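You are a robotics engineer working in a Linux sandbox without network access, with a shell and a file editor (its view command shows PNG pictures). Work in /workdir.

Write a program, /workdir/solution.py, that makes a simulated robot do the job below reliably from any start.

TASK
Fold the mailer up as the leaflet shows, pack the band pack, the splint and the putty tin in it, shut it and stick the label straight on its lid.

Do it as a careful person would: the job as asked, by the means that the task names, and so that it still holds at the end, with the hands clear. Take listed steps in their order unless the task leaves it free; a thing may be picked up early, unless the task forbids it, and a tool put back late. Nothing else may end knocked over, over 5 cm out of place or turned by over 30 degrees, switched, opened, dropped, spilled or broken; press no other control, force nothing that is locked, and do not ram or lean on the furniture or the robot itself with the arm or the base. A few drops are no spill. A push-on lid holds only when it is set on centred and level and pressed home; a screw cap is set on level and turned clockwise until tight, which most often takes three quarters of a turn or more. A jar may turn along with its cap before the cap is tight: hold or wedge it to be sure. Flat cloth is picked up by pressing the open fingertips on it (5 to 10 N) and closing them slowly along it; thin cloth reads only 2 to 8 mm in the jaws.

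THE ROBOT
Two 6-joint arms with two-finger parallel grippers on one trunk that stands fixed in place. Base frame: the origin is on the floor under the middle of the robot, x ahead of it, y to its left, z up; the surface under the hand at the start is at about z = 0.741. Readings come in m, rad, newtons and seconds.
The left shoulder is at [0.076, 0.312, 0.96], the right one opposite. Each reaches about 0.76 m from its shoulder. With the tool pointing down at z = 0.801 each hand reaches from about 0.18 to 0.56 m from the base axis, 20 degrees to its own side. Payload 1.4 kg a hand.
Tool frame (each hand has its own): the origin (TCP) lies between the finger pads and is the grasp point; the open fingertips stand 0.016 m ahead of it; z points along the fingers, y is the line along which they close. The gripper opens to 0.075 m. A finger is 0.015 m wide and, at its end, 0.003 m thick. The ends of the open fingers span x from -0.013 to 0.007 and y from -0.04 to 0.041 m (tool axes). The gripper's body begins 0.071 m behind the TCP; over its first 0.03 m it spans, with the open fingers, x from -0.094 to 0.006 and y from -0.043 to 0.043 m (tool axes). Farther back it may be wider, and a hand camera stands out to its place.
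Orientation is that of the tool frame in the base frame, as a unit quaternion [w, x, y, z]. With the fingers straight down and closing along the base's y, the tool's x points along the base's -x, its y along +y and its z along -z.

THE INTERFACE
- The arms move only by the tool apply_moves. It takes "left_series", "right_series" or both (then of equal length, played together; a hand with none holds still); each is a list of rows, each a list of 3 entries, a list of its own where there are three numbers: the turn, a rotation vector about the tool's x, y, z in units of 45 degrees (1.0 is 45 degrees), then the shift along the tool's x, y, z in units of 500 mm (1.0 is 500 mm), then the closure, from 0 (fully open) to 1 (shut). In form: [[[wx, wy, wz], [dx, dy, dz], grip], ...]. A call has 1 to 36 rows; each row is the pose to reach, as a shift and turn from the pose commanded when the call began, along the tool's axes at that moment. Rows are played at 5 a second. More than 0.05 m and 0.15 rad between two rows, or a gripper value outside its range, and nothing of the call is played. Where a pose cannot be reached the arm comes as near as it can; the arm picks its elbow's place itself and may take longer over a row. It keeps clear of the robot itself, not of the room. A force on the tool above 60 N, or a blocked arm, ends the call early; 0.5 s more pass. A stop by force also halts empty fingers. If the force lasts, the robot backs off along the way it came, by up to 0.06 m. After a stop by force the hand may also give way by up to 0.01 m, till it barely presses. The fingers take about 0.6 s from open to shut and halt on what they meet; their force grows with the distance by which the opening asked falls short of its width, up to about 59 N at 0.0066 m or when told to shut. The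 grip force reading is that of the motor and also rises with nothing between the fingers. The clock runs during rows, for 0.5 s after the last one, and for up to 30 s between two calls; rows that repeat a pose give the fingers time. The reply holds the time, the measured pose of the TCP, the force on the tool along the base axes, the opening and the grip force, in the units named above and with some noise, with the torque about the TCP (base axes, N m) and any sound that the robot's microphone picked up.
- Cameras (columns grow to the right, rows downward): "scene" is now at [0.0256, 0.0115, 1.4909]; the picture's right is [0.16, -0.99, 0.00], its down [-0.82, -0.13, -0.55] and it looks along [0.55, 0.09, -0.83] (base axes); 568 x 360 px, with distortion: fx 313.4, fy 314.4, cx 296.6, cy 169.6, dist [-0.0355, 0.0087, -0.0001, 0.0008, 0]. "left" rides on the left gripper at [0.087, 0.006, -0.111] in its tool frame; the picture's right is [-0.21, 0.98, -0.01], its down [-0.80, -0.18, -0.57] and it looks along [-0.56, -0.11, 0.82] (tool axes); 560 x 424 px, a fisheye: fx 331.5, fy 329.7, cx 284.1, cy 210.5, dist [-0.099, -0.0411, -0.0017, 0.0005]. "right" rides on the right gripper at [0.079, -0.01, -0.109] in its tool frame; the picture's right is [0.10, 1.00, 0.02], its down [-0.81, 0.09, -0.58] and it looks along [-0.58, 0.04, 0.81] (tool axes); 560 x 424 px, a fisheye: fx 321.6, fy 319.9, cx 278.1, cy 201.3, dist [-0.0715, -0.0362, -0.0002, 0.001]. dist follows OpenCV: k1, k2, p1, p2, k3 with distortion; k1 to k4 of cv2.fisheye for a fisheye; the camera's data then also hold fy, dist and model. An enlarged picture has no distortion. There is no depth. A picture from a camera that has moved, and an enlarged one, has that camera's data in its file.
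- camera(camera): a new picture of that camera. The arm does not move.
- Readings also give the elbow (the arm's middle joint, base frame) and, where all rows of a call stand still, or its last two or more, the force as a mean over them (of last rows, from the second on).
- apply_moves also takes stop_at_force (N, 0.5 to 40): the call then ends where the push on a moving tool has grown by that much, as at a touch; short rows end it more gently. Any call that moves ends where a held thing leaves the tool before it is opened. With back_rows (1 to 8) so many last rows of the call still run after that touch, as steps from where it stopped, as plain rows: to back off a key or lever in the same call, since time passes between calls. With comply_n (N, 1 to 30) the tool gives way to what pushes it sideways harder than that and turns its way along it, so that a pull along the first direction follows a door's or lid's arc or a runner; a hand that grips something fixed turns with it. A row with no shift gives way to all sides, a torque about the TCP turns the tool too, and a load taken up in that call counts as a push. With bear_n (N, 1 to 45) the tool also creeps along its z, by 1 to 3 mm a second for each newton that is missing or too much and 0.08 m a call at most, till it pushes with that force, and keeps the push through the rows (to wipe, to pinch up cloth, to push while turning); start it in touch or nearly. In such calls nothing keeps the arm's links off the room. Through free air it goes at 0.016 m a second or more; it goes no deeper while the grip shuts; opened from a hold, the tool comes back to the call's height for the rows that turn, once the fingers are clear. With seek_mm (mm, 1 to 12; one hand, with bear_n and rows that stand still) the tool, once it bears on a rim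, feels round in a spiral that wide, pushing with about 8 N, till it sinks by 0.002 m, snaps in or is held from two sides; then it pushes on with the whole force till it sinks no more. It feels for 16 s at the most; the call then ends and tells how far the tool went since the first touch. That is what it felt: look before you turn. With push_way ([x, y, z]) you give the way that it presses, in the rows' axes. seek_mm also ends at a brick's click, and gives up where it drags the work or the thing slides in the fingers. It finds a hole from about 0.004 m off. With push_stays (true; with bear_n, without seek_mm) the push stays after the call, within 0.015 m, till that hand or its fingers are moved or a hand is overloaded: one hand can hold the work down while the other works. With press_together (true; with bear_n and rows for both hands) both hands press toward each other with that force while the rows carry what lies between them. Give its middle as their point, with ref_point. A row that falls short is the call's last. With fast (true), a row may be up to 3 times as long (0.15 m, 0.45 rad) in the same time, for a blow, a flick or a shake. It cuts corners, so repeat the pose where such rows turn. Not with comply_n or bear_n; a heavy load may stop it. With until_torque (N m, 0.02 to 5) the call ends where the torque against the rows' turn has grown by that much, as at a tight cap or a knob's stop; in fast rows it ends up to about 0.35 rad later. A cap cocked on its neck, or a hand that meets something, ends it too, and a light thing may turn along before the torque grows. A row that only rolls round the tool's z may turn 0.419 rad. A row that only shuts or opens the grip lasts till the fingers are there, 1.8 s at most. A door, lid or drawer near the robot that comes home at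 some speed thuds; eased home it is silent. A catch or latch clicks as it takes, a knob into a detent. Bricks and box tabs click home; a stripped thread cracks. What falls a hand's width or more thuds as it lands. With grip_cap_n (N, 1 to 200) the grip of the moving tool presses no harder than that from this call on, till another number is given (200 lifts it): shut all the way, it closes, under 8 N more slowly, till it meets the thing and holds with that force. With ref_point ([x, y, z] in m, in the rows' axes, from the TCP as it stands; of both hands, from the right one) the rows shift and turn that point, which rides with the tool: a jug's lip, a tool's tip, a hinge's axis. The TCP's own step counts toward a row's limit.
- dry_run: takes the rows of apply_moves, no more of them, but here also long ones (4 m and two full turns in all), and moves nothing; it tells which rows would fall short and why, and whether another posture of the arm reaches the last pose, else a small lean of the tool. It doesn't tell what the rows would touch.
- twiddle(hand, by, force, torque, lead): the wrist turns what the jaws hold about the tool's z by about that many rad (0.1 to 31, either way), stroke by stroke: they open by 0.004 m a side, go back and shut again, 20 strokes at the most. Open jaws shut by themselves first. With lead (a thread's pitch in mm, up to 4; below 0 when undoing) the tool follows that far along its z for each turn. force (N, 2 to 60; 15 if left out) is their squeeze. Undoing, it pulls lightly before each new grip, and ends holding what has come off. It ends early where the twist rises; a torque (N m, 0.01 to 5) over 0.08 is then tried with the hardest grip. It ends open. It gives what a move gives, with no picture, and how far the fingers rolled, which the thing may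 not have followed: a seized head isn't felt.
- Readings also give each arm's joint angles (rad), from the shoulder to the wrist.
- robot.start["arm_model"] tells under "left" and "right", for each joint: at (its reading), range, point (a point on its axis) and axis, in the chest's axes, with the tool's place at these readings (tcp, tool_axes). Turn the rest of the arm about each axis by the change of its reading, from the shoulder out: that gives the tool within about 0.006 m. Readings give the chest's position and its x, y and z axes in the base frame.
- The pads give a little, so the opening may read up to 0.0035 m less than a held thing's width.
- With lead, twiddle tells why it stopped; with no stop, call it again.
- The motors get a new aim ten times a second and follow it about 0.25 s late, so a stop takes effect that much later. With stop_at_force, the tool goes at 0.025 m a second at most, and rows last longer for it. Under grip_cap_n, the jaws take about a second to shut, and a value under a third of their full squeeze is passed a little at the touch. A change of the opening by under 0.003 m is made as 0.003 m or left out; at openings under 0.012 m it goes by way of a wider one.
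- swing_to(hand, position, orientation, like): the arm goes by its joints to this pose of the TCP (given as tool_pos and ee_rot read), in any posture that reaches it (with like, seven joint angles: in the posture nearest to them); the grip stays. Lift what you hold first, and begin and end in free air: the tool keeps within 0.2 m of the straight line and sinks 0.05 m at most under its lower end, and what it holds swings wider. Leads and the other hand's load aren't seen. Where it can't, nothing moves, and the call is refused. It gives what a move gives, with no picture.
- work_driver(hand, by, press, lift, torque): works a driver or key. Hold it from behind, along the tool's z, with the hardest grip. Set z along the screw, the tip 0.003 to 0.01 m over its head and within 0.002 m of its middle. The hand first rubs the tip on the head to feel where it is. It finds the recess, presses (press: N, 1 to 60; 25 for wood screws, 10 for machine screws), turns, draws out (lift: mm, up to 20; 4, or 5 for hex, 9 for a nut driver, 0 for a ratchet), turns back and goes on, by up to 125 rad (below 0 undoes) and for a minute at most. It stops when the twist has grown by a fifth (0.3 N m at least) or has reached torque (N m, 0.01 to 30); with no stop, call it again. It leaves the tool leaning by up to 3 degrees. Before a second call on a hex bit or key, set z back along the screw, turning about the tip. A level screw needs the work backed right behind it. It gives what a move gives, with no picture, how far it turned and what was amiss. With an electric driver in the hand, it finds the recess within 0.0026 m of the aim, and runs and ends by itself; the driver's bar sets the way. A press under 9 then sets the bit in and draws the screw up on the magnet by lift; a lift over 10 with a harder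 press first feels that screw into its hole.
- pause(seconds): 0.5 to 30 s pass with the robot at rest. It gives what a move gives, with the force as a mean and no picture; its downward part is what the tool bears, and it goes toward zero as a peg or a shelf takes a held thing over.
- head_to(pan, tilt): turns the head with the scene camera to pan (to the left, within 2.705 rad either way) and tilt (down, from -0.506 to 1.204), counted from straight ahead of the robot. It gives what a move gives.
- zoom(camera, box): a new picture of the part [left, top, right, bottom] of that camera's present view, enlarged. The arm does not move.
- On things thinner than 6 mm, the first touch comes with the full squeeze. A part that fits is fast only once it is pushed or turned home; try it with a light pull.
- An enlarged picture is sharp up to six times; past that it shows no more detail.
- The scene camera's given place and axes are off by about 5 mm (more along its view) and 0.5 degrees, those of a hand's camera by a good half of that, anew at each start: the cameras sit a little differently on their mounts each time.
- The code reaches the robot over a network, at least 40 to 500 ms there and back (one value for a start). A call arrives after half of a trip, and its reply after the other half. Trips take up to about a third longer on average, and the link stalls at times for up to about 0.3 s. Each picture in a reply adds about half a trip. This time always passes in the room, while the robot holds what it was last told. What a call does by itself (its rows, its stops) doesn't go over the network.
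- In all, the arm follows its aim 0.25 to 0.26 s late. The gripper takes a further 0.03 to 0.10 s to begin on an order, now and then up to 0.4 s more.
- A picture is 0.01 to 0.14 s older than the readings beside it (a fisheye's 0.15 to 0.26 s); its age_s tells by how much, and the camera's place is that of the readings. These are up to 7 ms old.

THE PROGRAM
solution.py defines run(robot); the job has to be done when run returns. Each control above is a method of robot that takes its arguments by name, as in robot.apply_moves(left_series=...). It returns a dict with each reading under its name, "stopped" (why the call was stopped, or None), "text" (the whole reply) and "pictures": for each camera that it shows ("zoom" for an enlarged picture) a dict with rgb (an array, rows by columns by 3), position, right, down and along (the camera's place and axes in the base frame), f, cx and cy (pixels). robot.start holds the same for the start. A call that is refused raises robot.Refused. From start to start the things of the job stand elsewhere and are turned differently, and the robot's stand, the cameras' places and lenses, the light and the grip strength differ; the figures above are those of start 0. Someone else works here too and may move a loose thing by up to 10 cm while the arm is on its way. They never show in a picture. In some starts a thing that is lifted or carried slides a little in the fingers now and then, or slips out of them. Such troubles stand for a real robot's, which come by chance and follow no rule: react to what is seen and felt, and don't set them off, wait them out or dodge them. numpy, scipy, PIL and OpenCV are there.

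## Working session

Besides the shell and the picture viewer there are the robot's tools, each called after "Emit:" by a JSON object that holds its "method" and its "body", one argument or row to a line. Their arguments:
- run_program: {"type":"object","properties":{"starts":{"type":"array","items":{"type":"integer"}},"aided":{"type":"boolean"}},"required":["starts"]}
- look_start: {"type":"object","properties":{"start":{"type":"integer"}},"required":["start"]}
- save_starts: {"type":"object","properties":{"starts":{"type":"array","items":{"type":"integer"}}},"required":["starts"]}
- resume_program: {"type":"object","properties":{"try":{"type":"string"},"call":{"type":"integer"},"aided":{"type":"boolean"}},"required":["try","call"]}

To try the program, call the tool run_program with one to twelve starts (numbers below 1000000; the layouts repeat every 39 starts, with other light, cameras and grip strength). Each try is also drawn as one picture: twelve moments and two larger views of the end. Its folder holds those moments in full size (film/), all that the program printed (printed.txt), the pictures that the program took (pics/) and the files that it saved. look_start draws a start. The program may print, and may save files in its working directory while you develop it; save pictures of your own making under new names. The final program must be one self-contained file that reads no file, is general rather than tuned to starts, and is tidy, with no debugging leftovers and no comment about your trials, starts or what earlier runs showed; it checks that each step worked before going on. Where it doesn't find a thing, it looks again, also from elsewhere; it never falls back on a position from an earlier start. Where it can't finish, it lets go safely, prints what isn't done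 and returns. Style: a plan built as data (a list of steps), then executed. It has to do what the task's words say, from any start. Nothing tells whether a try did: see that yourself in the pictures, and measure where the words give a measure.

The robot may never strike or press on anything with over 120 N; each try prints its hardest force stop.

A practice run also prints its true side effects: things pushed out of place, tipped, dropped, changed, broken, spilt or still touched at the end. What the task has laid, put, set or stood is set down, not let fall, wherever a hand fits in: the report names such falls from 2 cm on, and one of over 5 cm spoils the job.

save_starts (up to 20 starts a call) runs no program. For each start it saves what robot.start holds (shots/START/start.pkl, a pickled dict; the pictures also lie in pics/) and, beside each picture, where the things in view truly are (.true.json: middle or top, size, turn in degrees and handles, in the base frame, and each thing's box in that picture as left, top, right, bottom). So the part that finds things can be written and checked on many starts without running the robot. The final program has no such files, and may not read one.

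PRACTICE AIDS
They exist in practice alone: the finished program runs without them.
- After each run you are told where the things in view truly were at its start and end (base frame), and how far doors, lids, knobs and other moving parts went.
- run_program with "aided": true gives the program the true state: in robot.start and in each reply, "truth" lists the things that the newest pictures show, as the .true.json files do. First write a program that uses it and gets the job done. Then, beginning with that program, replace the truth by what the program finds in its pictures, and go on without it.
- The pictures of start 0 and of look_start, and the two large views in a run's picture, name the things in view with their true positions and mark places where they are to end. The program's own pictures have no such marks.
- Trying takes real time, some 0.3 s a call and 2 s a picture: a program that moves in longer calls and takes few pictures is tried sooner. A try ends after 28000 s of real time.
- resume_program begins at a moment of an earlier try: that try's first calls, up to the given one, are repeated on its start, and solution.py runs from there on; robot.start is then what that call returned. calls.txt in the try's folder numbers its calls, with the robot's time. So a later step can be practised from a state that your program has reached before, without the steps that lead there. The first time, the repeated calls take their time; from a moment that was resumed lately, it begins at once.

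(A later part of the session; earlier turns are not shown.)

```bash
cd /workdir && N=40 W=200 sh l.sh 2 1 2
```

```text
   plan z+5+7-4 x+5-6-4; z+4+7-4 x+5-6-5; z+2+7-6 x+2-6-6; z+1+7-6 x+1-6-7; z+0+7-6 x+0-6-7;
[598s] held z[-6 2 -7]: r tip[32 -6 3] F[1 1 16] o0  M[383, 44, 736] -91 t0 | B=86 F=86 Lbe=83 Lfe=83 Li~61 Lo~52 Lt~53 Lw~21 Rbe=76 Rfe=80
[603s]   1/9 lag[-1 -2 -2]: l tip[-125 32 57] F[-0 -0 -2] o37  M[383, 44, 736] -91 t0 | B=85.2 F=85.1 Lbe=83.5 Lfe=83.5 Li=60.9 Lo=53.0 Lt=53.1 Lw=16.5 Rbe=76.2 Rfe=80.4
[604s]   2/9 lag[1 -2 -3]: l tip[-112 32 58] F[-1 0 -2] o37  M[383, 44, 736] -91 t0 | B=84.0 F=84.0 Lbe=85.5 Lfe=85.5 Li=61.0 Lo=66.8 Lt=53.4 Lw=16.5 Rbe=76.2 Rfe=80.4
[606s]   3/9 lag[0 -1 -2]: l tip[-99 31 58] F[-1 -0 0] o40  M[383, 44, 736] -91 t0 | B=83.7 F=83.7 Lbe=87.1 Lfe=87.1 Li=61.0 Lo=75.7 Lt=53.7 Lw=16.5 Rbe=76.2 Rfe=80.4
[607s]   4/9 lag[-0 1 -2]: l tip[-87 29 55] F[-0 1 -2] o40  M[383, 44, 736] -91 t0 | B=83.7 F=83.7 Lbe=89.3 Lfe=89.3 Li=61.3 Lo=88.5 Lt=54.7 Lw=16.5 Rbe=76.2 Rfe=80.4
[609s]   5/9 lag[1 3 -1]: l tip[-88 27 48] F[-2 -0 1] o37  M[383, 44, 736] -91 t0 | B=83.7 F=83.6 Lbe=89.0 Lfe=89.0 Li=69.4 Lo=86.5 Lt=61.1 Lw=16.5 Rbe=76.2 Rfe=80.4
[611s]   6/9 lag[-1 2 -2]: l tip[-87 28 42] F[-4 -0 0] o33  M[383, 44, 736] -91 t0 | B=83.6 F=83.6 Lbe=89.4 Lfe=89.4 Li=75.1 Lo=89.0 Lt=66.4 Lw=16.5 Rbe=76.2 Rfe=80.4
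[612s]   7/9 lag[-1 2 -2]: l tip[-90 28 36] F[-3 0 1] o23  M[383, 44, 736] -91 t0 | B=83.6 F=83.6 Lbe=89.6 Lfe=89.6 Li=85.1 Lo=90.0 Lt=73.2 Lw~16.5 Rbe=76.2 Rfe=80.4
[614s]   8/9 lag[-1 1 -5]: l tip[-94 29 34] F[-3 -2 5] o17  M[383, 44, 736] -91 t0 | B=83.6 F=83.6 Lbe=90.2 Lfe=90.2 Li=93.7 Lo=90.4 Lt=75.4 Lw~16.5 Rbe=76.2 Rfe=80.4
   >> [616s] stopped in row 3 (left hand): the held thing left the tool; the commanded pose is now the measured one 
[620s]   9/9 lag[-2 -1 -3]: l tip[-98 31 30] F[-2 -2 4] o13  M[384, 44, 736] -91 t0 | B=83.6 F=83.6 Lbe=89.5 Lfe=89.5 Li=104.2 Lo=89.5 Lt=70.6 Lw~16.5 Rbe=76.2 Rfe=80.4
  waited [13.1, 0.0] M[384, 44, 736] -91 t0 | B=83.6 F=83.6 Lbe=89.5 Lfe=89.5 Li=104.2 Lo=89.6 Lt=70.6 Lw~16.5 Rbe=76.2 Rfe=80.4
[625s] press 5 z[-0 75 -66]: l tip[-99 32 28] F[-3 -3 9] o13  M[384, 44, 736] -91 t0 | B=83.6 F=83.6 Lbe=89.5 Lfe=89.5 Li=104.2 Lo=89.5 Lt=70.7 Lw~16.5 Rbe=76.2 Rfe=80.4
[626s] press 10 z[0 75 -66]: l tip[-98 31 24] F[-2 -1 10] o13  M[384, 44, 736] -91 t0 | B=83.6 F=83.6 Lbe=89.5 Lfe=89.5 Li=104.6 Lo=89.6 Lt=70.5 Lw~16.5 Rbe=76.2 Rfe=80.4
[627s] press 15 z[0 75 -66]: l tip[-99 31 21] F[-2 -1 18] o13  M[384, 44, 736] -91 t0 | B=83.6 F=83.6 Lbe=89.5 Lfe=89.5 Li=104.7 Lo=89.7 Lt=70.4 Lw~16.5 Rbe=76.2 Rfe=80.4
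[628s] press 20 z[-0 74 -67]: l tip[-102 28 18] F[-1 -1 25] o13  M[384, 44, 736] -91 t0 | B=83.6 F=83.6 Lbe=89.5 Lfe=89.5 Li=104.7 Lo=89.7 Lt=70.4 Lw~16.5 Rbe=76.2 Rfe=80.4
[629s] press 26 z[-1 74 -68]: l tip[-104 26 14] F[-3 -6 30] o13  M[384, 44, 736] -91 t0 | B=83.6 F=83.6 Lbe=89.5 Lfe=89.5 Li=104.6 Lo=89.7 Lt=70.5 Lw~16.5 Rbe=76.2 Rfe=80.4
[630s] press 32 z[-1 73 -68]: l tip[-103 25 13] F[-4 -8 40] o13  M[384, 44, 736] -91 t0 | B=83.6 F=83.6 Lbe=89.5 Lfe=89.5 Li=104.5 Lo=89.7 Lt=70.6 Lw~16.5 Rbe=76.2 Rfe=80.4
  waited [27.2, 0.0] M[384, 44, 736] -91 t0 | B=83.6 F=83.6 Lbe=89.4 Lfe=89.4 Li=95.9 Lo=89.0 Lt=71.3 Lw~16.5 Rbe=76.2 Rfe=80.4
LOOK left [647s] M[385, 44, 736] -91 t0 | B~83.6 F~83.6 Lbe=82.1 Lfe=82.3 Li=60.5 Lo=52.0 Lt=53.5 Lw=16.5 Rbe~76.2 Rfe~80.4
```

View /workdir/tmp/m.jpg

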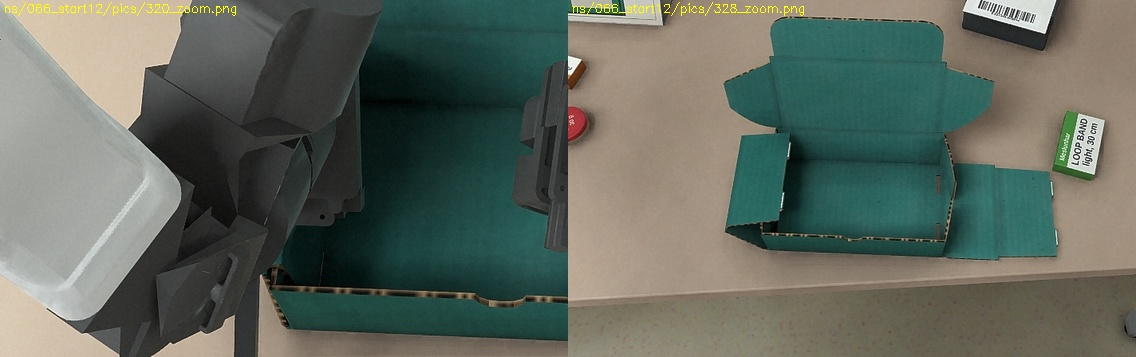

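```bash
cd /workdir && sed -i 's/closure=closure_for(13), without=side_panels/closure=closure_for(9.4), without=side_panels/' src/fold.py && sed -i 's/b.rig.grip(hand, 1, grip_cap_n=6);b.rig.wait(1)/b.rig.wait(1)/; s/r=b.begin(stroke);VERB\[0\]=1;b.play(r);/r=b.begin(stroke);b.play(r[:-3]);VERB[0]=1;b.play(r[-3:]);/; s/,(14,26),(16,32)/,(13,26)/' exp/e30.py && sh b.sh e30
```

```text
(no output)
```

Emit:
{"method": "resume_program", "body": {
  "try": "064_start12",
  "call": 236,
  "aided": true
}}

```text
start 12: the program ran to its end; ended at 640 s after 30 calls; force stops 0; side effects: none; picture: runs/067_start12/film.png
truly, at the start (base frame, m): mailer middle [0.45, 0.119, 0.736], turned -84.0 degrees; band pack middle [0.473, -0.23, 0.743], turned -16.0 degrees; mailer inside top [0.454, 0.119, 0.737], turned -84.0 degrees; splint middle [0.573, 0.466, 0.744], turned 74.0 degrees; putty tin middle [0.482, 0.424, 0.743], turned 27.0 degrees; label middle [0.66, -0.149, 0.809], turned -109.0 degrees; mailer right front ear middle [0.372, -0.017, 0.736], turned to -0.0 degrees (shut 90.0, open 0.0); mailer right wall top middle [0.468, -0.05, 0.736], turned to 0.0 degrees (shut 90.0, open 0.0); mailer right inner wall middle [0.472, -0.084, 0.736], turned to 0.0 degrees (shut 90.0, open 0.0); mailer right outer wall middle [0.464, -0.015, 0.736], turned to 0.0 degrees (shut 90.0, open 0.0); mailer front wall middle [0.358, 0.109, 0.736], turned to 0.0 degrees (shut 90.0, open 0.0); mailer right back ear middle [0.555, 0.002, 0.736], turned to 0.0 degrees (shut 90.0, open 0.0); mailer back wall middle [0.543, 0.129, 0.736], turned to -0.0 degrees (shut 90.0, open 0.0); mailer left front ear middle [0.346, 0.236, 0.736], turned to -0.0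 degrees (shut 90.0, open 0.0); mailer left inner wall middle [0.429, 0.322, 0.736], turned to 0.0 degrees (shut 90.0, open 0.0); mailer right lid wing middle [0.647, 0.024, 0.736], turned to 0.0 degrees (shut 90.0, open 0.0)
truly, at the end (base frame, m): mailer middle [0.385, 0.044, 0.736], turned -91.0 degrees; band pack middle [0.473, -0.23, 0.743], turned -16.0 degrees; mailer inside top [0.389, 0.044, 0.737], turned -91.0 degrees; splint middle [0.573, 0.466, 0.744], turned 74.0 degrees; putty tin middle [0.482, 0.424, 0.743], turned 27.0 degrees; label middle [0.66, -0.149, 0.809], turned -109.0 degrees; mailer left lid wing middle [0.456, 0.157, 0.859], turned to 16.5 degrees (shut 90.0, open 0.0); mailer left wall top middle [0.387, 0.144, 0.8], turned to 69.5 degrees (shut 90.0, open 0.0); mailer left front ear middle [0.349, 0.145, 0.769], turned to 89.6 degrees (shut 90.0, open 0.0); mailer left outer wall middle [0.387, 0.147, 0.767], turned to 89.8 degrees (shut 90.0, open 0.0); mailer left inner wall middle [0.387, 0.14, 0.77], turned to 109.0 degrees (shut 90.0, open 0.0); mailer right inner wall middle [0.382, -0.16, 0.736], turned to -0.0 degrees (shut 90.0, open 0.0); mailer left back ear middle [0.425, 0.143, 0.769], turned to 89.6 degrees (shut 90.0, open 0.0); mailer right wall top middle [0.382, -0.126, 0.736], turned to 0.6 degrees (shut 90.0, open 0.0); mailer right lid wing middle [0.458, -0.073, 0.859], turned to 0.2 degrees (shut 90.0, open 0.0)
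truly, parts that move: mailer right front ear turns from 90 (shut) to 0 (open) degrees: -0 at the start, -0 to 80.4 on the way, 80.4 at the end; mailer right wall top turns from 90 (shut) to 0 (open) degrees: 0 at the start, 0 to 0.6 on the way, 0.6 at the end; mailer right inner wall turns from 90 (shut) to 0 (open) degrees: 0 at the start, 0 to 0 on the way, -0 at the end; mailer right outer wall turns from 90 (shut) to 0 (open) degrees: 0 at the start, 0 to 0.1 on the way, 0.1 at the end; mailer front wall turns from 90 (shut) to 0 (open) degrees: 0 at the start, 0 to 85.7 on the way, 83.5 at the end; mailer right back ear turns from 90 (shut) to 0 (open) degrees: 0 at the start, 0 to 76.2 on the way, 76.2 at the end; mailer back wall turns from 90 (shut) to 0 (open) degrees: -0 at the start, -0 to 86 on the way, 83.5 at the end; mailer left front ear turns from 90 (shut) to 0 (open) degrees: -0 at the start, -0 to 90 on the way, 89.6 at the end
```

```bash
cd /workdir && N=40 W=200 sh l.sh 2 1 2
```

```text
   plan z+5+7-4 x+5-6-4; z+4+7-4 x+5-6-5; z+2+7-6 x+2-6-6; z+1+7-6 x+1-6-7; z+0+7-6 x+0-6-7;
[598s] held z[-6 2 -7]: r tip[33 -6 3] F[0 1 14] o0  M[383, 44, 736] -91 t0 | B=86 F=86 Lbe=83 Lfe=83 Li~61 Lo~52 Lt~53 Lw~21 Rbe=76 Rfe=80
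[606s]   6/6 lag[-1 0 -4]: l tip[-87 30 44] F[-2 -1 2] o32  M[383, 44, 736] -91 t0 | B=83.4 F=83.5 Lbe=89.9 Lfe=89.9 Li=72.9 Lo=90.3 Lt=67.0 Lw=16.5 Rbe=76.2 Rfe=80.4
[607s]   1/3 lag[-1 -1 -4]: l tip[-90 31 38] F[-1 -0 2] o26  M[383, 44, 736] -91 t0 | B=83.5 F=83.5 Lbe=89.5 Lfe=89.5 Li=82.0 Lo=89.6 Lt=72.1 Lw=16.5 Rbe=76.2 Rfe=80.4
[609s]   2/3 lag[-1 -1 -7]: l tip[-94 31 36] F[-3 -3 5] o16  M[383, 43, 736] -91 t0 | B=83.5 F=83.5 Lbe=90.0 Lfe=90.0 Li=93.9 Lo=90.4 Lt=75.3 Lw=16.5 Rbe=76.2 Rfe=80.4
   >> [611s] stopped in row 3 (left hand): the held thing left the tool; the commanded pose is now the measured one 
   >> [612s] stopped (left hand): the held thing left the tool; the commanded pose is now the measured one stopped (left hand): the held thing left the tool; the commanded pose is now the measured one
[615s]   3/3 lag[-0 -3 -9]: l tip[-100 33 36] F[-2 -5 11] o9  M[385, 44, 736] -91 t0 | B=83.5 F=83.5 Lbe=89.6 Lfe=89.6 Li=111.0 Lo=90.0 Lt=69.0 Lw=16.5 Rbe=76.2 Rfe=80.4
  waited [8.6, 0.0] M[385, 44, 736] -91 t0 | B=83.5 F=83.5 Lbe=89.6 Lfe=89.6 Li=111.0 Lo=90.0 Lt=69.0 Lw=16.5 Rbe=76.2 Rfe=80.4
[618s] press 5 z[-1 76 -65]: l tip[-101 34 36] F[-2 -9 18] o9  M[385, 44, 736] -91 t0 | B=83.5 F=83.5 Lbe=89.8 Lfe=89.8 Li=111.0 Lo=90.3 Lt=69.0 Lw=16.5 Rbe=76.2 Rfe=80.4
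[619s] press 10 z[-1 76 -65]: l tip[-101 33 35] F[-3 -10 25] o9  M[385, 44, 736] -91 t0 | B=83.5 F=83.5 Lbe=90.0 Lfe=90.0 Li=111.0 Lo=90.4 Lt=69.0 Lw=16.5 Rbe=76.2 Rfe=80.4
[620s] press 15 z[-2 76 -65]: l tip[-102 31 31] F[-3 -14 32] o9  M[385, 44, 736] -91 t0 | B=83.5 F=83.5 Lbe=90.0 Lfe=90.0 Li=110.9 Lo=90.4 Lt=69.1 Lw=16.5 Rbe=76.2 Rfe=80.4
[622s] press 20 z[-2 77 -64]: l tip[-103 30 29] F[-4 -16 34] o9  M[385, 44, 736] -91 t0 | B=83.5 F=83.5 Lbe=90.0 Lfe=90.0 Li=110.6 Lo=90.4 Lt=69.4 Lw=16.5 Rbe=76.2 Rfe=80.4
[623s] press 26 z[-3 77 -64]: l tip[-104 30 29] F[-6 -15 41] o9  M[385, 44, 736] -91 t0 | B=83.5 F=83.5 Lbe=90.0 Lfe=90.0 Li=110.3 Lo=90.4 Lt=69.7 Lw=16.5 Rbe=76.2 Rfe=80.4
  waited [22.7, 0.0] M[385, 44, 736] -91 t0 | B=83.5 F=83.5 Lbe=89.6 Lfe=89.6 Li=109.1 Lo=89.8 Lt=69.4 Lw=16.5 Rbe=76.2 Rfe=80.4
LOOK left [639s] M[385, 44, 736] -91 t0 | B~83.5 F~83.5 Lbe=89.6 Lfe=89.6 Li=109.0 Lo=89.8 Lt=69.5 Lw=16.5 Rbe~76.2 Rfe~80.4
```

```bash
cd /workdir && tail -3 runs/067_start12/calls.txt | cut -c1-150; cat > exp/e31.py <<'E'
@guarded
def run(robot):
    b=stored_bench(robot,'B~83.5 F~83.5 Lbe=89.6 Lfe=89.6 Li=109.0 Lo=89.8 Lt=69.5 Lw=16.5 Rbe~76.2 Rfe~80.4');A=b.angles
    hand='left';s=SIDE[hand];DIG[0]=1;VERB[0]=1
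    shot(b,(-95,20,20),30)
    turns = TURNS[(np.abs(TURNS[:, 0, 0]) > 0.75) & (np.abs(TURNS[:, 2, 0]) < 0.1) & (TURNS[:, 2, 2] < -0.9)]
    st=[touch((s*98.5,0,z),EZ,near(2,-EZ,40),None,turns,force=-f*EZ,without=side_panels(hand),speed=.04,grasps=1e3*np.arange(len(turns))) for z,f in ((90,0),(69,0),(68,5),(67,10),(66,15),(66,20),(66,28),(66,36),(66,5),(90,0))]
    stroke=b.plan(hand,st);b.play(b.begin(stroke))
    look(b,hand);shot(b,(-95,20,20),30)
E
sh f.sh e31
```

```text
264 634.5 s apply_moves
265 639.1 s apply_moves
266 639.3 s zoom
   plan z+0+2-9 x-9+0+0; z+0+2-9 x-9+0+0; z+0+2-9 x-9+0+0; z+0+2-9 x-9+0+0; z+0+2-9 x-9+0+0;
 cpu 0.11909794807434082
```

Emit:
{"method": "resume_program", "body": {
  "try": "067_start12",
  "call": 266,
  "aided": true
}}

```text
start 12: the program ran to its end; ended at 664 s after 18 calls; force stops 0; side effects: none; picture: runs/068_start12/film.png
truly, at the start (base frame, m): mailer middle [0.45, 0.119, 0.736], turned -84.0 degrees; band pack middle [0.473, -0.23, 0.743], turned -16.0 degrees; mailer inside top [0.454, 0.119, 0.737], turned -84.0 degrees; splint middle [0.573, 0.466, 0.744], turned 74.0 degrees; putty tin middle [0.482, 0.424, 0.743], turned 27.0 degrees; label middle [0.66, -0.149, 0.809], turned -109.0 degrees; mailer right front ear middle [0.372, -0.017, 0.736], turned to -0.0 degrees (shut 90.0, open 0.0); mailer right wall top middle [0.468, -0.05, 0.736], turned to 0.0 degrees (shut 90.0, open 0.0); mailer right inner wall middle [0.472, -0.084, 0.736], turned to 0.0 degrees (shut 90.0, open 0.0); mailer right outer wall middle [0.464, -0.015, 0.736], turned to 0.0 degrees (shut 90.0, open 0.0); mailer front wall middle [0.358, 0.109, 0.736], turned to 0.0 degrees (shut 90.0, open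 0.0); mailer right back ear middle [0.555, 0.002, 0.736], turned to 0.0 degrees (shut 90.0, open 0.0); mailer back wall middle [0.543, 0.129, 0.736], turned to -0.0 degrees (shut 90.0, open 0.0); mailer left front ear middle [0.346, 0.236, 0.736], turned to -0.0 degrees (shut 90.0, open 0.0); mailer left inner wall middle [0.429, 0.322, 0.736], turned to 0.0 degrees (shut 90.0, open 0.0); mailer right lid wing middle [0.647, 0.024, 0.736], turned to 0.0 degrees (shut 90.0, open 0.0)
truly, at the end (base frame, m): mailer middle [0.385, 0.044, 0.736], turned -91.0 degrees; band pack middle [0.473, -0.23, 0.743], turned -16.0 degrees; mailer inside top [0.389, 0.044, 0.737], turned -91.0 degrees; splint middle [0.573, 0.466, 0.744], turned 74.0 degrees; putty tin middle [0.482, 0.424, 0.743], turned 27.0 degrees; label middle [0.66, -0.149, 0.809], turned -109.0 degrees; mailer left lid wing middle [0.456, 0.157, 0.859], turned to 16.5 degrees (shut 90.0, open 0.0); mailer left wall top middle [0.387, 0.144, 0.8], turned to 69.8 degrees (shut 90.0, open 0.0); mailer left front ear middle [0.349, 0.145, 0.769], turned to 89.5 degrees (shut 90.0, open 0.0); mailer left outer wall middle [0.387, 0.147, 0.767], turned to 89.8 degrees (shut 90.0, open 0.0); mailer left inner wall middle [0.387, 0.14, 0.77], turned to 108.4 degrees (shut 90.0, open 0.0); mailer right inner wall middle [0.382, -0.16, 0.736], turned to -0.0 degrees (shut 90.0, open 0.0); mailer left back ear middle [0.425, 0.143, 0.769], turned to 89.5 degrees (shut 90.0, open 0.0); mailer right wall top middle [0.382, -0.126, 0.736], turned to 0.6 degrees (shut 90.0, open 0.0); mailer right lid wing middle [0.458, -0.073, 0.859], turned to 0.2 degrees (shut 90.0, open 0.0)
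truly, parts that move: mailer right front ear turns from 90 (shut) to 0 (open) degrees: -0 at the start, -0 to 80.4 on the way, 80.4 at the end; mailer right wall top turns from 90 (shut) to 0 (open) degrees: 0 at the start, 0 to 0.6 on the way, 0.6 at the end; mailer right inner wall turns from 90 (shut) to 0 (open) degrees: 0 at the start, 0 to 0 on the way, -0 at the end; mailer right outer wall turns from 90 (shut) to 0 (open) degrees: 0 at the start, 0 to 0.1 on the way, 0.1 at the end; mailer front wall turns from 90 (shut) to 0 (open) degrees: 0 at the start, 0 to 85.7 on the way, 83.5 at the end; mailer right back ear turns from 90 (shut) to 0 (open) degrees: 0 at the start, 0 to 76.2 on the way, 76.2 at the end; mailer back wall turns from 90 (shut) to 0 (open) degrees: -0 at the start, -0 to 86 on the way, 83.5 at the end; mailer left front ear turns from 90 (shut) to 0 (open) degrees: -0 at the start, -0 to 90 on the way, 89.5 at the end
```

```bash
cd /workdir && N=40 W=200 sh l.sh 3 1 3
```

```text
   plan z+0+2-9 x-9-2+0; z+0+2-9 x-9-2+0; z+0+2-9 x-9-2+0; z+0+2-9 x-9-2+0; z+0+2-9 x-9-2+0;
[647s]   1/9 lag[-1 2 -2]: l tip[-98 -2 72] F[-1 0 -0] o0  M[385, 44, 736] -91 t0 | B=83.5 F=83.5 Lbe=89.6 Lfe=89.6 Li=109.0 Lo=89.8 Lt=69.5 Lw=16.5 Rbe~76.2 Rfe~80.4
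[648s]   2/9 lag[-1 5 0]: l tip[-98 -5 69] F[0 1 5] o0  M[385, 44, 736] -91 t0 | B=83.5 F=83.5 Lbe=89.6 Lfe=89.6 Li=108.9 Lo=89.8 Lt=69.6 Lw=16.5 Rbe~76.2 Rfe~80.4
[650s]   3/9 lag[-1 5 -0]: l tip[-98 -5 68] F[-1 -1 10] o0  M[385, 44, 736] -91 t0 | B=83.5 F=83.5 Lbe=89.6 Lfe=89.6 Li=108.7 Lo=89.8 Lt=69.7 Lw=16.5 Rbe~76.2 Rfe~80.4
[651s]   4/9 lag[-1 6 -1]: l tip[-98 -6 68] F[-1 1 16] o0  M[385, 44, 736] -91 t0 | B=83.5 F=83.5 Lbe=89.6 Lfe=89.6 Li=108.5 Lo=89.8 Lt=69.9 Lw=16.5 Rbe~76.2 Rfe~80.4
[652s]   5/9 lag[1 6 -0]: l tip[-99 -6 67] F[-0 -2 19] o0  M[385, 44, 736] -91 t0 | B=83.5 F=83.5 Lbe=89.5 Lfe=89.5 Li=108.4 Lo=89.8 Lt=70.0 Lw=16.5 Rbe~76.2 Rfe~80.4
[653s]   6/9 lag[1 9 2]: l tip[-99 -9 65] F[0 0 27] o0  M[385, 44, 736] -91 t0 | B=83.5 F=83.5 Lbe=89.5 Lfe=89.5 Li=108.2 Lo=89.8 Lt=70.2 Lw=16.5 Rbe~76.2 Rfe~80.4
[655s]   7/9 lag[2 11 5]: l tip[-101 -11 62] F[-1 2 33] o0  M[385, 44, 736] -91 t0 | B=83.5 F=83.5 Lbe=89.5 Lfe=89.5 Li=108.0 Lo=89.8 Lt=70.3 Lw=16.5 Rbe~76.2 Rfe~80.4
[658s]   8/9 lag[-1 4 -2]: l tip[-97 -4 69] F[1 2 5] o0  M[385, 44, 736] -91 t0 | B=83.5 F=83.5 Lbe=89.5 Lfe=89.5 Li=108.4 Lo=89.8 Lt=69.8 Lw=16.5 Rbe~76.2 Rfe~80.4
[660s]   9/9 lag[-1 -0 -3]: l tip[-98 0 94] F[0 -1 -1] o0  M[385, 44, 736] -91 t0 | B=83.5 F=83.5 Lbe=89.5 Lfe=89.5 Li=108.4 Lo=89.8 Lt=69.8 Lw=16.5 Rbe~76.2 Rfe~80.4
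LOOK left [663s] M[385, 44, 736] -91 t0 | B~83.5 F~83.5 Lbe=89.5 Lfe=89.5 Li=108.4 Lo=89.8 Lt=69.8 Lw=16.5 Rbe~76.2 Rfe~80.4
```

View /workdir/tmp/m.jpg

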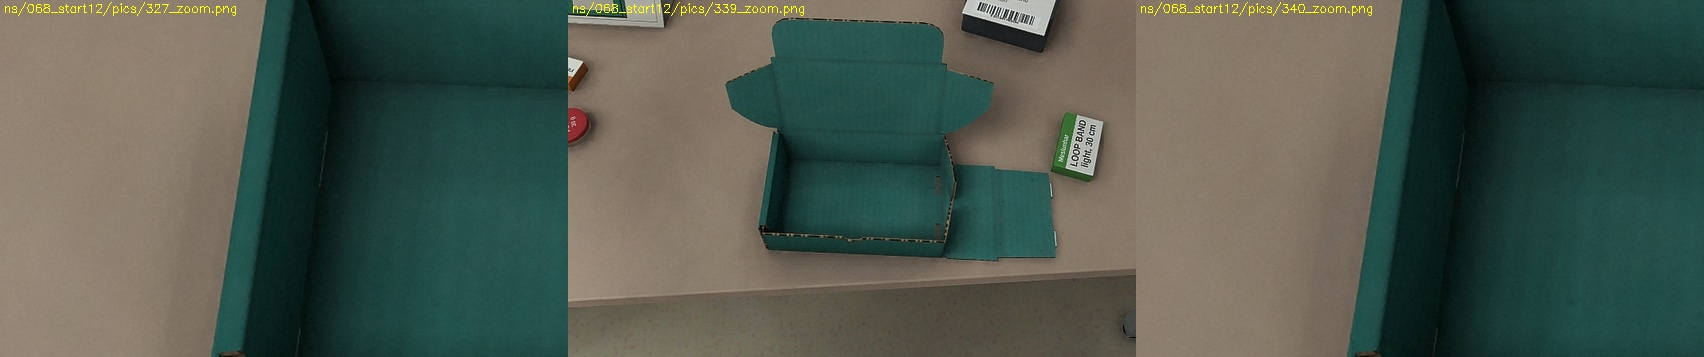

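```bash
cd /workdir && cat >> exp/dev.py <<'E'

def eye(b,h,target,way,dist=0.2,w=60):
    "takes a hand's camera to look at a mailer point (mm) along a way"
    m=b.arms[h].camera_mount();along=TURNS@m[:3,2];c=np.arccos(np.clip(along@unit(way),-1,1));k=c<0.5
    place=np.array(target)*MM-unit(way)*dist-TURNS[k]@m[:3,3]
    st=b.plan(h,[Stop(pose(TURNS[k],place),(c[k]/.3)**2)]);b.begin(st);b.rig.wait();peek(b,h,target,w)
E
cat > exp/e32.py <<'E'
@guarded
def run(robot):
    b=stored_bench(robot,'B~83.5 F~83.5 Lbe=89.6 Lfe=89.6 Li=109.0 Lo=89.8 Lt=69.5 Lw=16.5 Rbe~76.2 Rfe~80.4');A=b.angles
    eye(b,'right',(-95,20,5),(-1,0.0,-0.8),0.19,46)
    b.step_back()
    eye(b,'left',(-100,-60,62),(0,1,-0.35),0.19,40)
E
sh f.sh e32
```

```text
   plan z-5+2-7 x+7+5-3;
   plan z+2+5-7 x+3-8-4;
 cpu 0.09672236442565918
```

Emit:
{"method": "resume_program", "body": {
  "try": "067_start12",
  "call": 266,
  "aided": true
}}

```text
start 12: the program ran to its end; ended at 654 s after 8 calls; force stops 0; side effects: none; picture: runs/069_start12/film.png
truly, at the start (base frame, m): mailer middle [0.45, 0.119, 0.736], turned -84.0 degrees; band pack middle [0.473, -0.23, 0.743], turned -16.0 degrees; mailer inside top [0.454, 0.119, 0.737], turned -84.0 degrees; splint middle [0.573, 0.466, 0.744], turned 74.0 degrees; putty tin middle [0.482, 0.424, 0.743], turned 27.0 degrees; label middle [0.66, -0.149, 0.809], turned -109.0 degrees; mailer right front ear middle [0.372, -0.017, 0.736], turned to -0.0 degrees (shut 90.0, open 0.0); mailer right wall top middle [0.468, -0.05, 0.736], turned to 0.0 degrees (shut 90.0, open 0.0); mailer right inner wall middle [0.472, -0.084, 0.736], turned to 0.0 degrees (shut 90.0, open 0.0); mailer right outer wall middle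 [0.464, -0.015, 0.736], turned to 0.0 degrees (shut 90.0, open 0.0); mailer front wall middle [0.358, 0.109, 0.736], turned to 0.0 degrees (shut 90.0, open 0.0); mailer right back ear middle [0.555, 0.002, 0.736], turned to 0.0 degrees (shut 90.0, open 0.0); mailer back wall middle [0.543, 0.129, 0.736], turned to -0.0 degrees (shut 90.0, open 0.0); mailer left front ear middle [0.346, 0.236, 0.736], turned to -0.0 degrees (shut 90.0, open 0.0); mailer left inner wall middle [0.429, 0.322, 0.736], turned to 0.0 degrees (shut 90.0, open 0.0); mailer right lid wing middle [0.647, 0.024, 0.736], turned to 0.0 degrees (shut 90.0, open 0.0)
truly, at the end (base frame, m): mailer middle [0.385, 0.044, 0.736], turned -91.0 degrees; band pack middle [0.473, -0.23, 0.743], turned -16.0 degrees; mailer inside top [0.389, 0.044, 0.737], turned -91.0 degrees; splint middle [0.573, 0.466, 0.744], turned 74.0 degrees; putty tin middle [0.482, 0.424, 0.743], turned 27.0 degrees; label middle [0.66, -0.149, 0.809], turned -109.0 degrees; mailer left lid wing middle [0.456, 0.157, 0.859], turned to 16.5 degrees (shut 90.0, open 0.0); mailer left wall top middle [0.387, 0.144, 0.8], turned to 69.5 degrees (shut 90.0, open 0.0); mailer left front ear middle [0.349, 0.145, 0.769], turned to 89.6 degrees (shut 90.0, open 0.0); mailer left outer wall middle [0.387, 0.147, 0.767], turned to 89.8 degrees (shut 90.0, open 0.0); mailer left inner wall middle [0.387, 0.14, 0.77], turned to 109.0 degrees (shut 90.0, open 0.0); mailer left back ear middle [0.425, 0.143, 0.769], turned to 89.6 degrees (shut 90.0, open 0.0); mailer right inner wall middle [0.382, -0.16, 0.736], turned to -0.0 degrees (shut 90.0, open 0.0); mailer right wall top middle [0.382, -0.126, 0.736], turned to 0.6 degrees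 (shut 90.0, open 0.0); mailer right lid wing middle [0.458, -0.073, 0.859], turned to 0.2 degrees (shut 90.0, open 0.0)
truly, parts that move: mailer right front ear turns from 90 (shut) to 0 (open) degrees: -0 at the start, -0 to 80.4 on the way, 80.4 at the end; mailer right wall top turns from 90 (shut) to 0 (open) degrees: 0 at the start, 0 to 0.6 on the way, 0.6 at the end; mailer right inner wall turns from 90 (shut) to 0 (open) degrees: 0 at the start, 0 to 0 on the way, -0 at the end; mailer right outer wall turns from 90 (shut) to 0 (open) degrees: 0 at the start, 0 to 0 on the way, 0 at the end; mailer front wall turns from 90 (shut) to 0 (open) degrees: 0 at the start, 0 to 83.5 on the way, 83.5 at the end; mailer right back ear turns from 90 (shut) to 0 (open) degrees: 0 at the start, 0 to 0 on the way, 0 at the end; mailer back wall turns from 90 (shut) to 0 (open) degrees: -0 at the start, -0 to 83.5 on the way, 83.5 at the end; mailer left front ear turns from 90 (shut) to 0 (open) degrees: -0 at the start, -0 to 89.6 on the way, 89.6 at the end
```

```bash
cd /workdir && N=40 W=200 sh l.sh 2 1.4 2; grep -il click runs/067_start12/*.txt
```

```text
   plan z-5+2-7 x+7+5-3;
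why: reach 203 of 312
  why z [6 2 -6] x [4 -8 2] table/trunk -17 other 470 {'front': -17, 'back': -17, 'lid': -17, 'tuck': -17, 'left front ear': -17, 'left back ear': -17, 'left outer': -17, 'left top': -17, 'left inner'
  why z [0 2 -9] x [4 -8 -2] table/trunk -17 other 456 {'front': -17, 'back': -17, 'lid': -17, 'tuck': -17, 'left front ear': -17, 'left back ear': -17, 'left outer': -17, 'left top': -17, 'left inner
  why z [3 2 -8] x [4 -8 0] table/trunk -17 other 464 {'front': -17, 'back': -17, 'lid': -17, 'tuck': -17, 'left front ear': -17, 'left back ear': -17, 'left outer': -17, 'left top': -17, 'left inner'
Trouble the left hand has no room at stop 0 of its stroke ['run', 'eye', '_why_planned', '_planned', 'plan', 'plan', 'plan_stroke']
```

View /workdir/tmp/m.jpg

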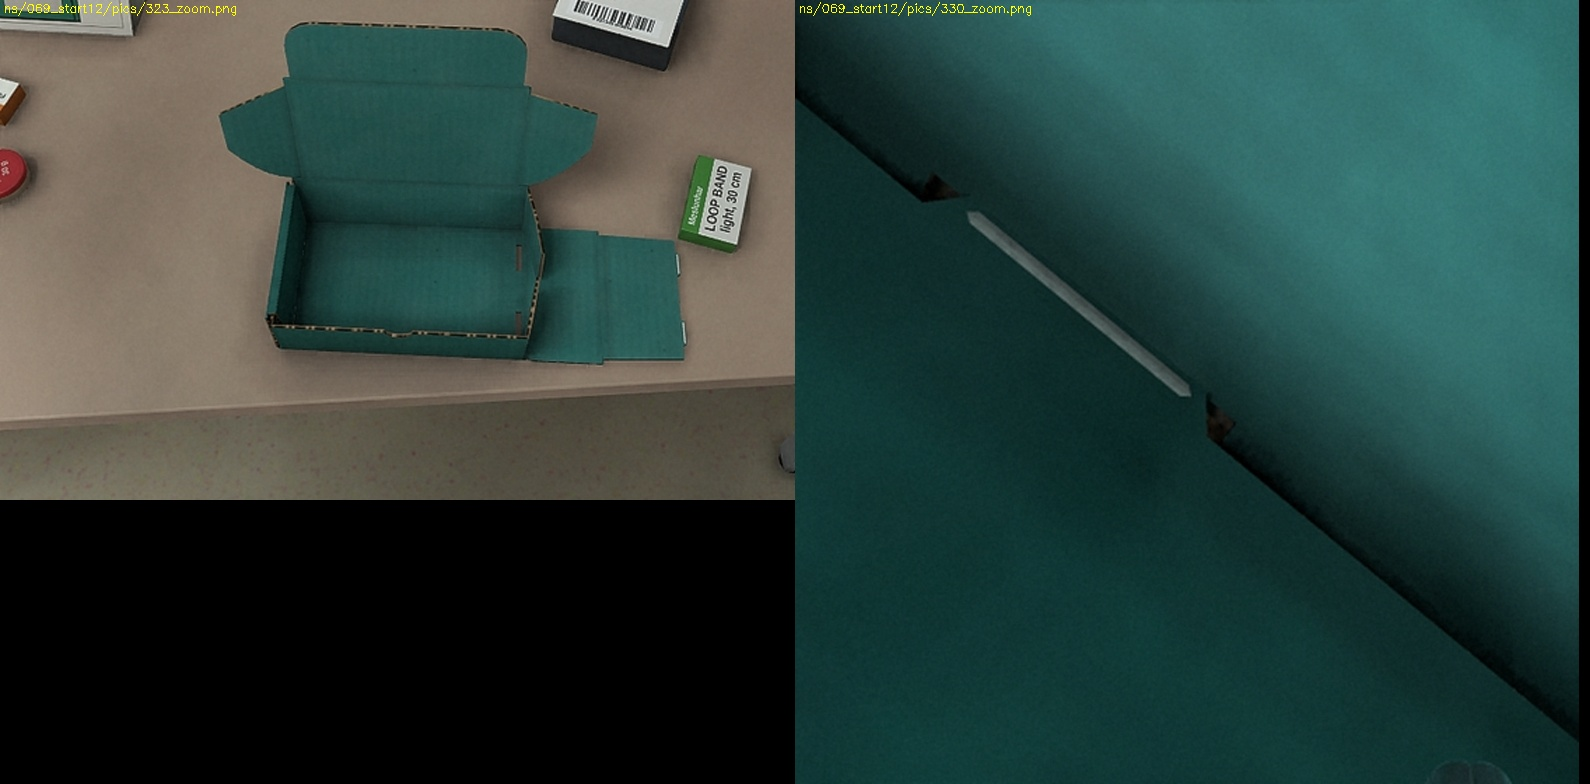

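```bash
cd /workdir && cat > exp/e32.py <<'E'
@guarded
def run(robot):
    b=stored_bench(robot,'B~83.5 F~83.5 Lbe=89.6 Lfe=89.6 Li=109.0 Lo=89.8 Lt=69.5 Lw=16.5 Rbe~76.2 Rfe~80.4');A=b.angles
    eye(b,'right',(235,-32,2),(-0.1,0.3,-1),0.18,46)
    eye(b,'right',(235,-32,2),(-1,0.3,-1),0.2,46)
    eye(b,'right',(-95,-20,5),(-1,0.0,-0.5),0.21,46)
E
sh f.sh e32
```

```text
   plan z-3-2-8 x-4-7+3;
   plan z-3-2-8 x+6-6-1;
   plan z-5+2-7 x+8+1-5;
 cpu 0.09093308448791504
```

Emit:
{"method": "resume_program", "body": {
  "try": "067_start12",
  "call": 266,
  "aided": true
}}

```text
start 12: the program ran to its end; ended at 657 s after 13 calls; force stops 0; side effects: none; picture: runs/070_start12/film.png
truly, at the start (base frame, m): mailer middle [0.45, 0.119, 0.736], turned -84.0 degrees; band pack middle [0.473, -0.23, 0.743], turned -16.0 degrees; mailer inside top [0.454, 0.119, 0.737], turned -84.0 degrees; splint middle [0.573, 0.466, 0.744], turned 74.0 degrees; putty tin middle [0.482, 0.424, 0.743], turned 27.0 degrees; label middle [0.66, -0.149, 0.809], turned -109.0 degrees; mailer right front ear middle [0.372, -0.017, 0.736], turned to -0.0 degrees (shut 90.0, open 0.0); mailer right wall top middle [0.468, -0.05, 0.736], turned to 0.0 degrees (shut 90.0, open 0.0); mailer right inner wall middle [0.472, -0.084, 0.736], turned to 0.0 degrees (shut 90.0, open 0.0); mailer right outer wall middle [0.464, -0.015, 0.736], turned to 0.0 degrees (shut 90.0, open 0.0); mailer front wall middle [0.358, 0.109, 0.736], turned to 0.0 degrees (shut 90.0, open 0.0); mailer right back ear middle [0.555, 0.002, 0.736], turned to 0.0 degrees (shut 90.0, open 0.0); mailer back wall middle [0.543, 0.129, 0.736], turned to -0.0 degrees (shut 90.0, open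 0.0); mailer left front ear middle [0.346, 0.236, 0.736], turned to -0.0 degrees (shut 90.0, open 0.0); mailer left inner wall middle [0.429, 0.322, 0.736], turned to 0.0 degrees (shut 90.0, open 0.0); mailer right lid wing middle [0.647, 0.024, 0.736], turned to 0.0 degrees (shut 90.0, open 0.0)
truly, at the end (base frame, m): mailer middle [0.385, 0.044, 0.736], turned -91.0 degrees; band pack middle [0.473, -0.23, 0.743], turned -16.0 degrees; mailer inside top [0.389, 0.044, 0.737], turned -91.0 degrees; splint middle [0.573, 0.466, 0.744], turned 74.0 degrees; putty tin middle [0.482, 0.424, 0.743], turned 27.0 degrees; label middle [0.66, -0.149, 0.809], turned -109.0 degrees; mailer front wall middle [0.32, 0.045, 0.767], turned to 83.5 degrees (shut 90.0, open 0.0); mailer left front ear middle [0.349, 0.145, 0.769], turned to 89.6 degrees (shut 90.0, open 0.0); mailer left inner wall middle [0.387, 0.14, 0.77], turned to 109.0 degrees (shut 90.0, open 0.0); mailer left wall top middle [0.387, 0.144, 0.8], turned to 69.5 degrees (shut 90.0, open 0.0); mailer left outer wall middle [0.387, 0.147, 0.767], turned to 89.8 degrees (shut 90.0, open 0.0); mailer back wall middle [0.45, 0.043, 0.767], turned to 83.5 degrees (shut 90.0, open 0.0); mailer left back ear middle [0.425, 0.143, 0.769], turned to 89.6 degrees (shut 90.0, open 0.0); mailer right front ear middle [0.345, -0.06, 0.769], turned to 80.4 degrees (shut 90.0, open 0.0); mailer lid middle [0.46, 0.043, 0.858], turned to 0.3 degrees (shut 90.0, open 0.0); mailer right back ear middle [0.422, -0.063, 0.769], turned to 76.2 degrees (shut 90.0, open 0.0)
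truly, parts that move: mailer right front ear turns from 90 (shut) to 0 (open) degrees: -0 at the start, -0 to 80.4 on the way, 80.4 at the end; mailer right wall top turns from 90 (shut) to 0 (open) degrees: 0 at the start, 0 to 0.6 on the way, 0.6 at the end; mailer right inner wall turns from 90 (shut) to 0 (open) degrees: 0 at the start, 0 to 0 on the way, -0 at the end; mailer right outer wall turns from 90 (shut) to 0 (open) degrees: 0 at the start, 0 to 0.1 on the way, 0.1 at the end; mailer front wall turns from 90 (shut) to 0 (open) degrees: 0 at the start, 0 to 83.5 on the way, 83.5 at the end; mailer right back ear turns from 90 (shut) to 0 (open) degrees: 0 at the start, 0 to 76.2 on the way, 76.2 at the end; mailer back wall turns from 90 (shut) to 0 (open) degrees: -0 at the start, -0 to 83.5 on the way, 83.5 at the end; mailer left front ear turns from 90 (shut) to 0 (open) degrees: -0 at the start, -0 to 89.6 on the way, 89.6 at the end
```

```bash
cd /workdir && N=5 W=100 sh l.sh 3 1 3; python3 - <<'E'
import cv2,numpy as np
a=cv2.imread('/workdir/tmp/m.jpg');cv2.imwrite('/workdir/tmp/m.jpg',(255*(a/255.)**0.65).astype('uint8'))
E
```

```text
   plan z-3-2-8 x-4-7+3;
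   plan z-3-2-8 x+6-6-1;
   plan z-5+0-7 x+7+0-5;
```

View /workdir/tmp/m.jpg

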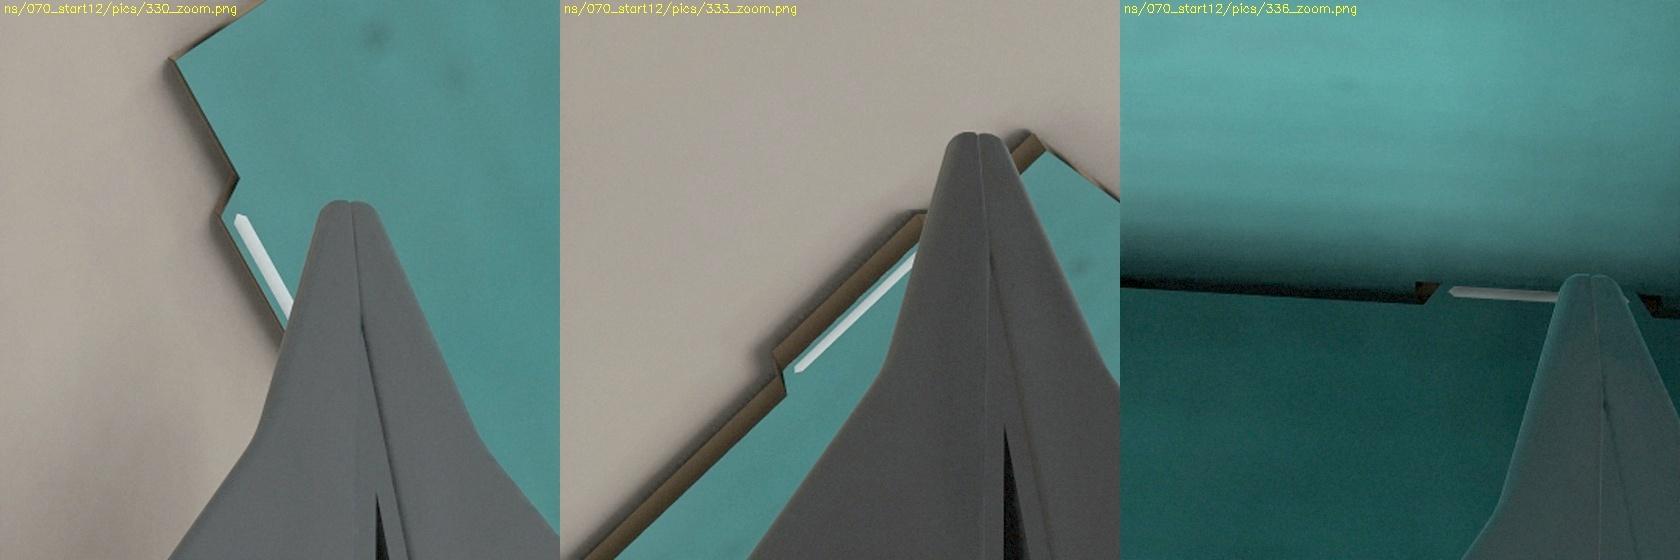

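```bash
cd /workdir && cat > exp/e33.py <<'E'
@guarded
def run(robot):
    b=stored_bench(robot,'B~83.5 F~83.5 Lbe=89.6 Lfe=89.6 Li=109.0 Lo=89.8 Lt=69.5 Lw=16.5 Rbe~76.2 Rfe~80.4');A=b.angles
    hand='left';s=SIDE[hand];DIG[0]=1;VERB[0]=1
    turns = axes((0, 0.74, -0.67), -EY)[None]
    stroke=b.plan(hand,[touch((s * 100, 25, z), None, None, None, turns, speed=0.05,closure=closure_for(26), without=side_panels(hand)) for z in (85,32)])
    b.play(b.begin(stroke));b.home_in(hand,stroke.poses[-1])
    b.rig.grip(hand, 1, grip_cap_n=22);b.rig.wait(1)
    b.rig.grip(hand, 1, grip_cap_n=5);b.rig.wait(1);b.rig.wait(2)
    T=stroke.poses[-1]
    for d,f in ((4,5),(8,10),(11,15),(12,20)):
        if 'click' in b.rig.heard: break
        b.rig.move({hand:[pushing(hand,pose(None,-d*MM*EZ)@T,-f*EZ,PALM)]});state(b,f'press {f} g{b.rig.reply["left_grip_force"]}',hand)
    b.rig.move({hand:[b.arms[hand].at]})
    b.rig.grip(hand, closure_for(26), grip_cap_n=200);b.rig.wait()
    b.rig.move({hand: [(pose(None, 0.07 * EZ) @ b.arms[hand].aim,0.1)]})
    look(b,hand)
E
sh f.sh e33
```

```text
   plan z+0+7-6 x+0-6-7;
 cpu 0.17746710777282715
```

Emit:
{"method": "resume_program", "body": {
  "try": "067_start12",
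  "call": 266,
  "aided": true
}}

```text
start 12: the program ran to its end; ended at 674 s after 24 calls; force stops 0; side effects: none; picture: runs/071_start12/film.png
truly, at the start (base frame, m): mailer middle [0.45, 0.119, 0.736], turned -84.0 degrees; band pack middle [0.473, -0.23, 0.743], turned -16.0 degrees; mailer inside top [0.454, 0.119, 0.737], turned -84.0 degrees; splint middle [0.573, 0.466, 0.744], turned 74.0 degrees; putty tin middle [0.482, 0.424, 0.743], turned 27.0 degrees; label middle [0.66, -0.149, 0.809], turned -109.0 degrees; mailer right front ear middle [0.372, -0.017, 0.736], turned to -0.0 degrees (shut 90.0, open 0.0); mailer right wall top middle [0.468, -0.05, 0.736], turned to 0.0 degrees (shut 90.0, open 0.0); mailer right inner wall middle [0.472, -0.084, 0.736], turned to 0.0 degrees (shut 90.0, open 0.0); mailer right outer wall middle [0.464, -0.015, 0.736], turned to 0.0 degrees (shut 90.0, open 0.0); mailer front wall middle [0.358, 0.109, 0.736], turned to 0.0 degrees (shut 90.0, open 0.0); mailer right back ear middle [0.555, 0.002, 0.736], turned to 0.0 degrees (shut 90.0, open 0.0); mailer back wall middle [0.543, 0.129, 0.736], turned to -0.0 degrees (shut 90.0, open 0.0); mailer left front ear middle [0.346, 0.236, 0.736], turned to -0.0 degrees (shut 90.0, open 0.0); mailer left inner wall middle [0.429, 0.322, 0.736], turned to 0.0 degrees (shut 90.0, open 0.0); mailer right lid wing middle [0.647, 0.024, 0.736], turned to 0.0 degrees (shut 90.0, open 0.0)
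truly, at the end (base frame, m): mailer middle [0.384, 0.045, 0.736], turned -91.0 degrees; band pack middle [0.473, -0.23, 0.743], turned -16.0 degrees; mailer inside top [0.388, 0.045, 0.737], turned -91.0 degrees; splint middle [0.573, 0.466, 0.744], turned 74.0 degrees; putty tin middle [0.482, 0.424, 0.743], turned 27.0 degrees; label middle [0.66, -0.149, 0.809], turned -109.0 degrees; mailer left lid wing middle [0.455, 0.158, 0.859], turned to 16.5 degrees (shut 90.0, open 0.0); mailer left wall top middle [0.386, 0.145, 0.8], turned to 69.6 degrees (shut 90.0, open 0.0); mailer left front ear middle [0.348, 0.146, 0.769], turned to 89.6 degrees (shut 90.0, open 0.0); mailer left outer wall middle [0.386, 0.148, 0.767], turned to 89.8 degrees (shut 90.0, open 0.0); mailer left inner wall middle [0.386, 0.141, 0.77], turned to 109.0 degrees (shut 90.0, open 0.0); mailer right inner wall middle [0.381, -0.159, 0.737], turned to -0.0 degrees (shut 90.0, open 0.0); mailer left back ear middle [0.424, 0.144, 0.769], turned to 89.6 degrees (shut 90.0, open 0.0); mailer right wall top middle [0.382, -0.125, 0.736], turned to 0.6 degrees (shut 90.0, open 0.0); mailer right lid wing middle [0.458, -0.072, 0.859], turned to 0.2 degrees (shut 90.0, open 0.0)
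truly, parts that move: mailer right front ear turns from 90 (shut) to 0 (open) degrees: -0 at the start, -0 to -0 on the way, -0 at the end; mailer right wall top turns from 90 (shut) to 0 (open) degrees: 0 at the start, 0 to 0.6 on the way, 0.6 at the end; mailer right inner wall turns from 90 (shut) to 0 (open) degrees: 0 at the start, 0 to 0 on the way, -0 at the end; mailer right outer wall turns from 90 (shut) to 0 (open) degrees: 0 at the start, 0 to 0 on the way, 0 at the end; mailer front wall turns from 90 (shut) to 0 (open) degrees: 0 at the start, 0 to 83.5 on the way, 83.5 at the end; mailer right back ear turns from 90 (shut) to 0 (open) degrees: 0 at the start, 0 to 76.2 on the way, 76.2 at the end; mailer back wall turns from 90 (shut) to 0 (open) degrees: -0 at the start, -0 to 83.5 on the way, 83.5 at the end; mailer left front ear turns from 90 (shut) to 0 (open) degrees: -0 at the start, -0 to 89.7 on the way, 89.6 at the end
```

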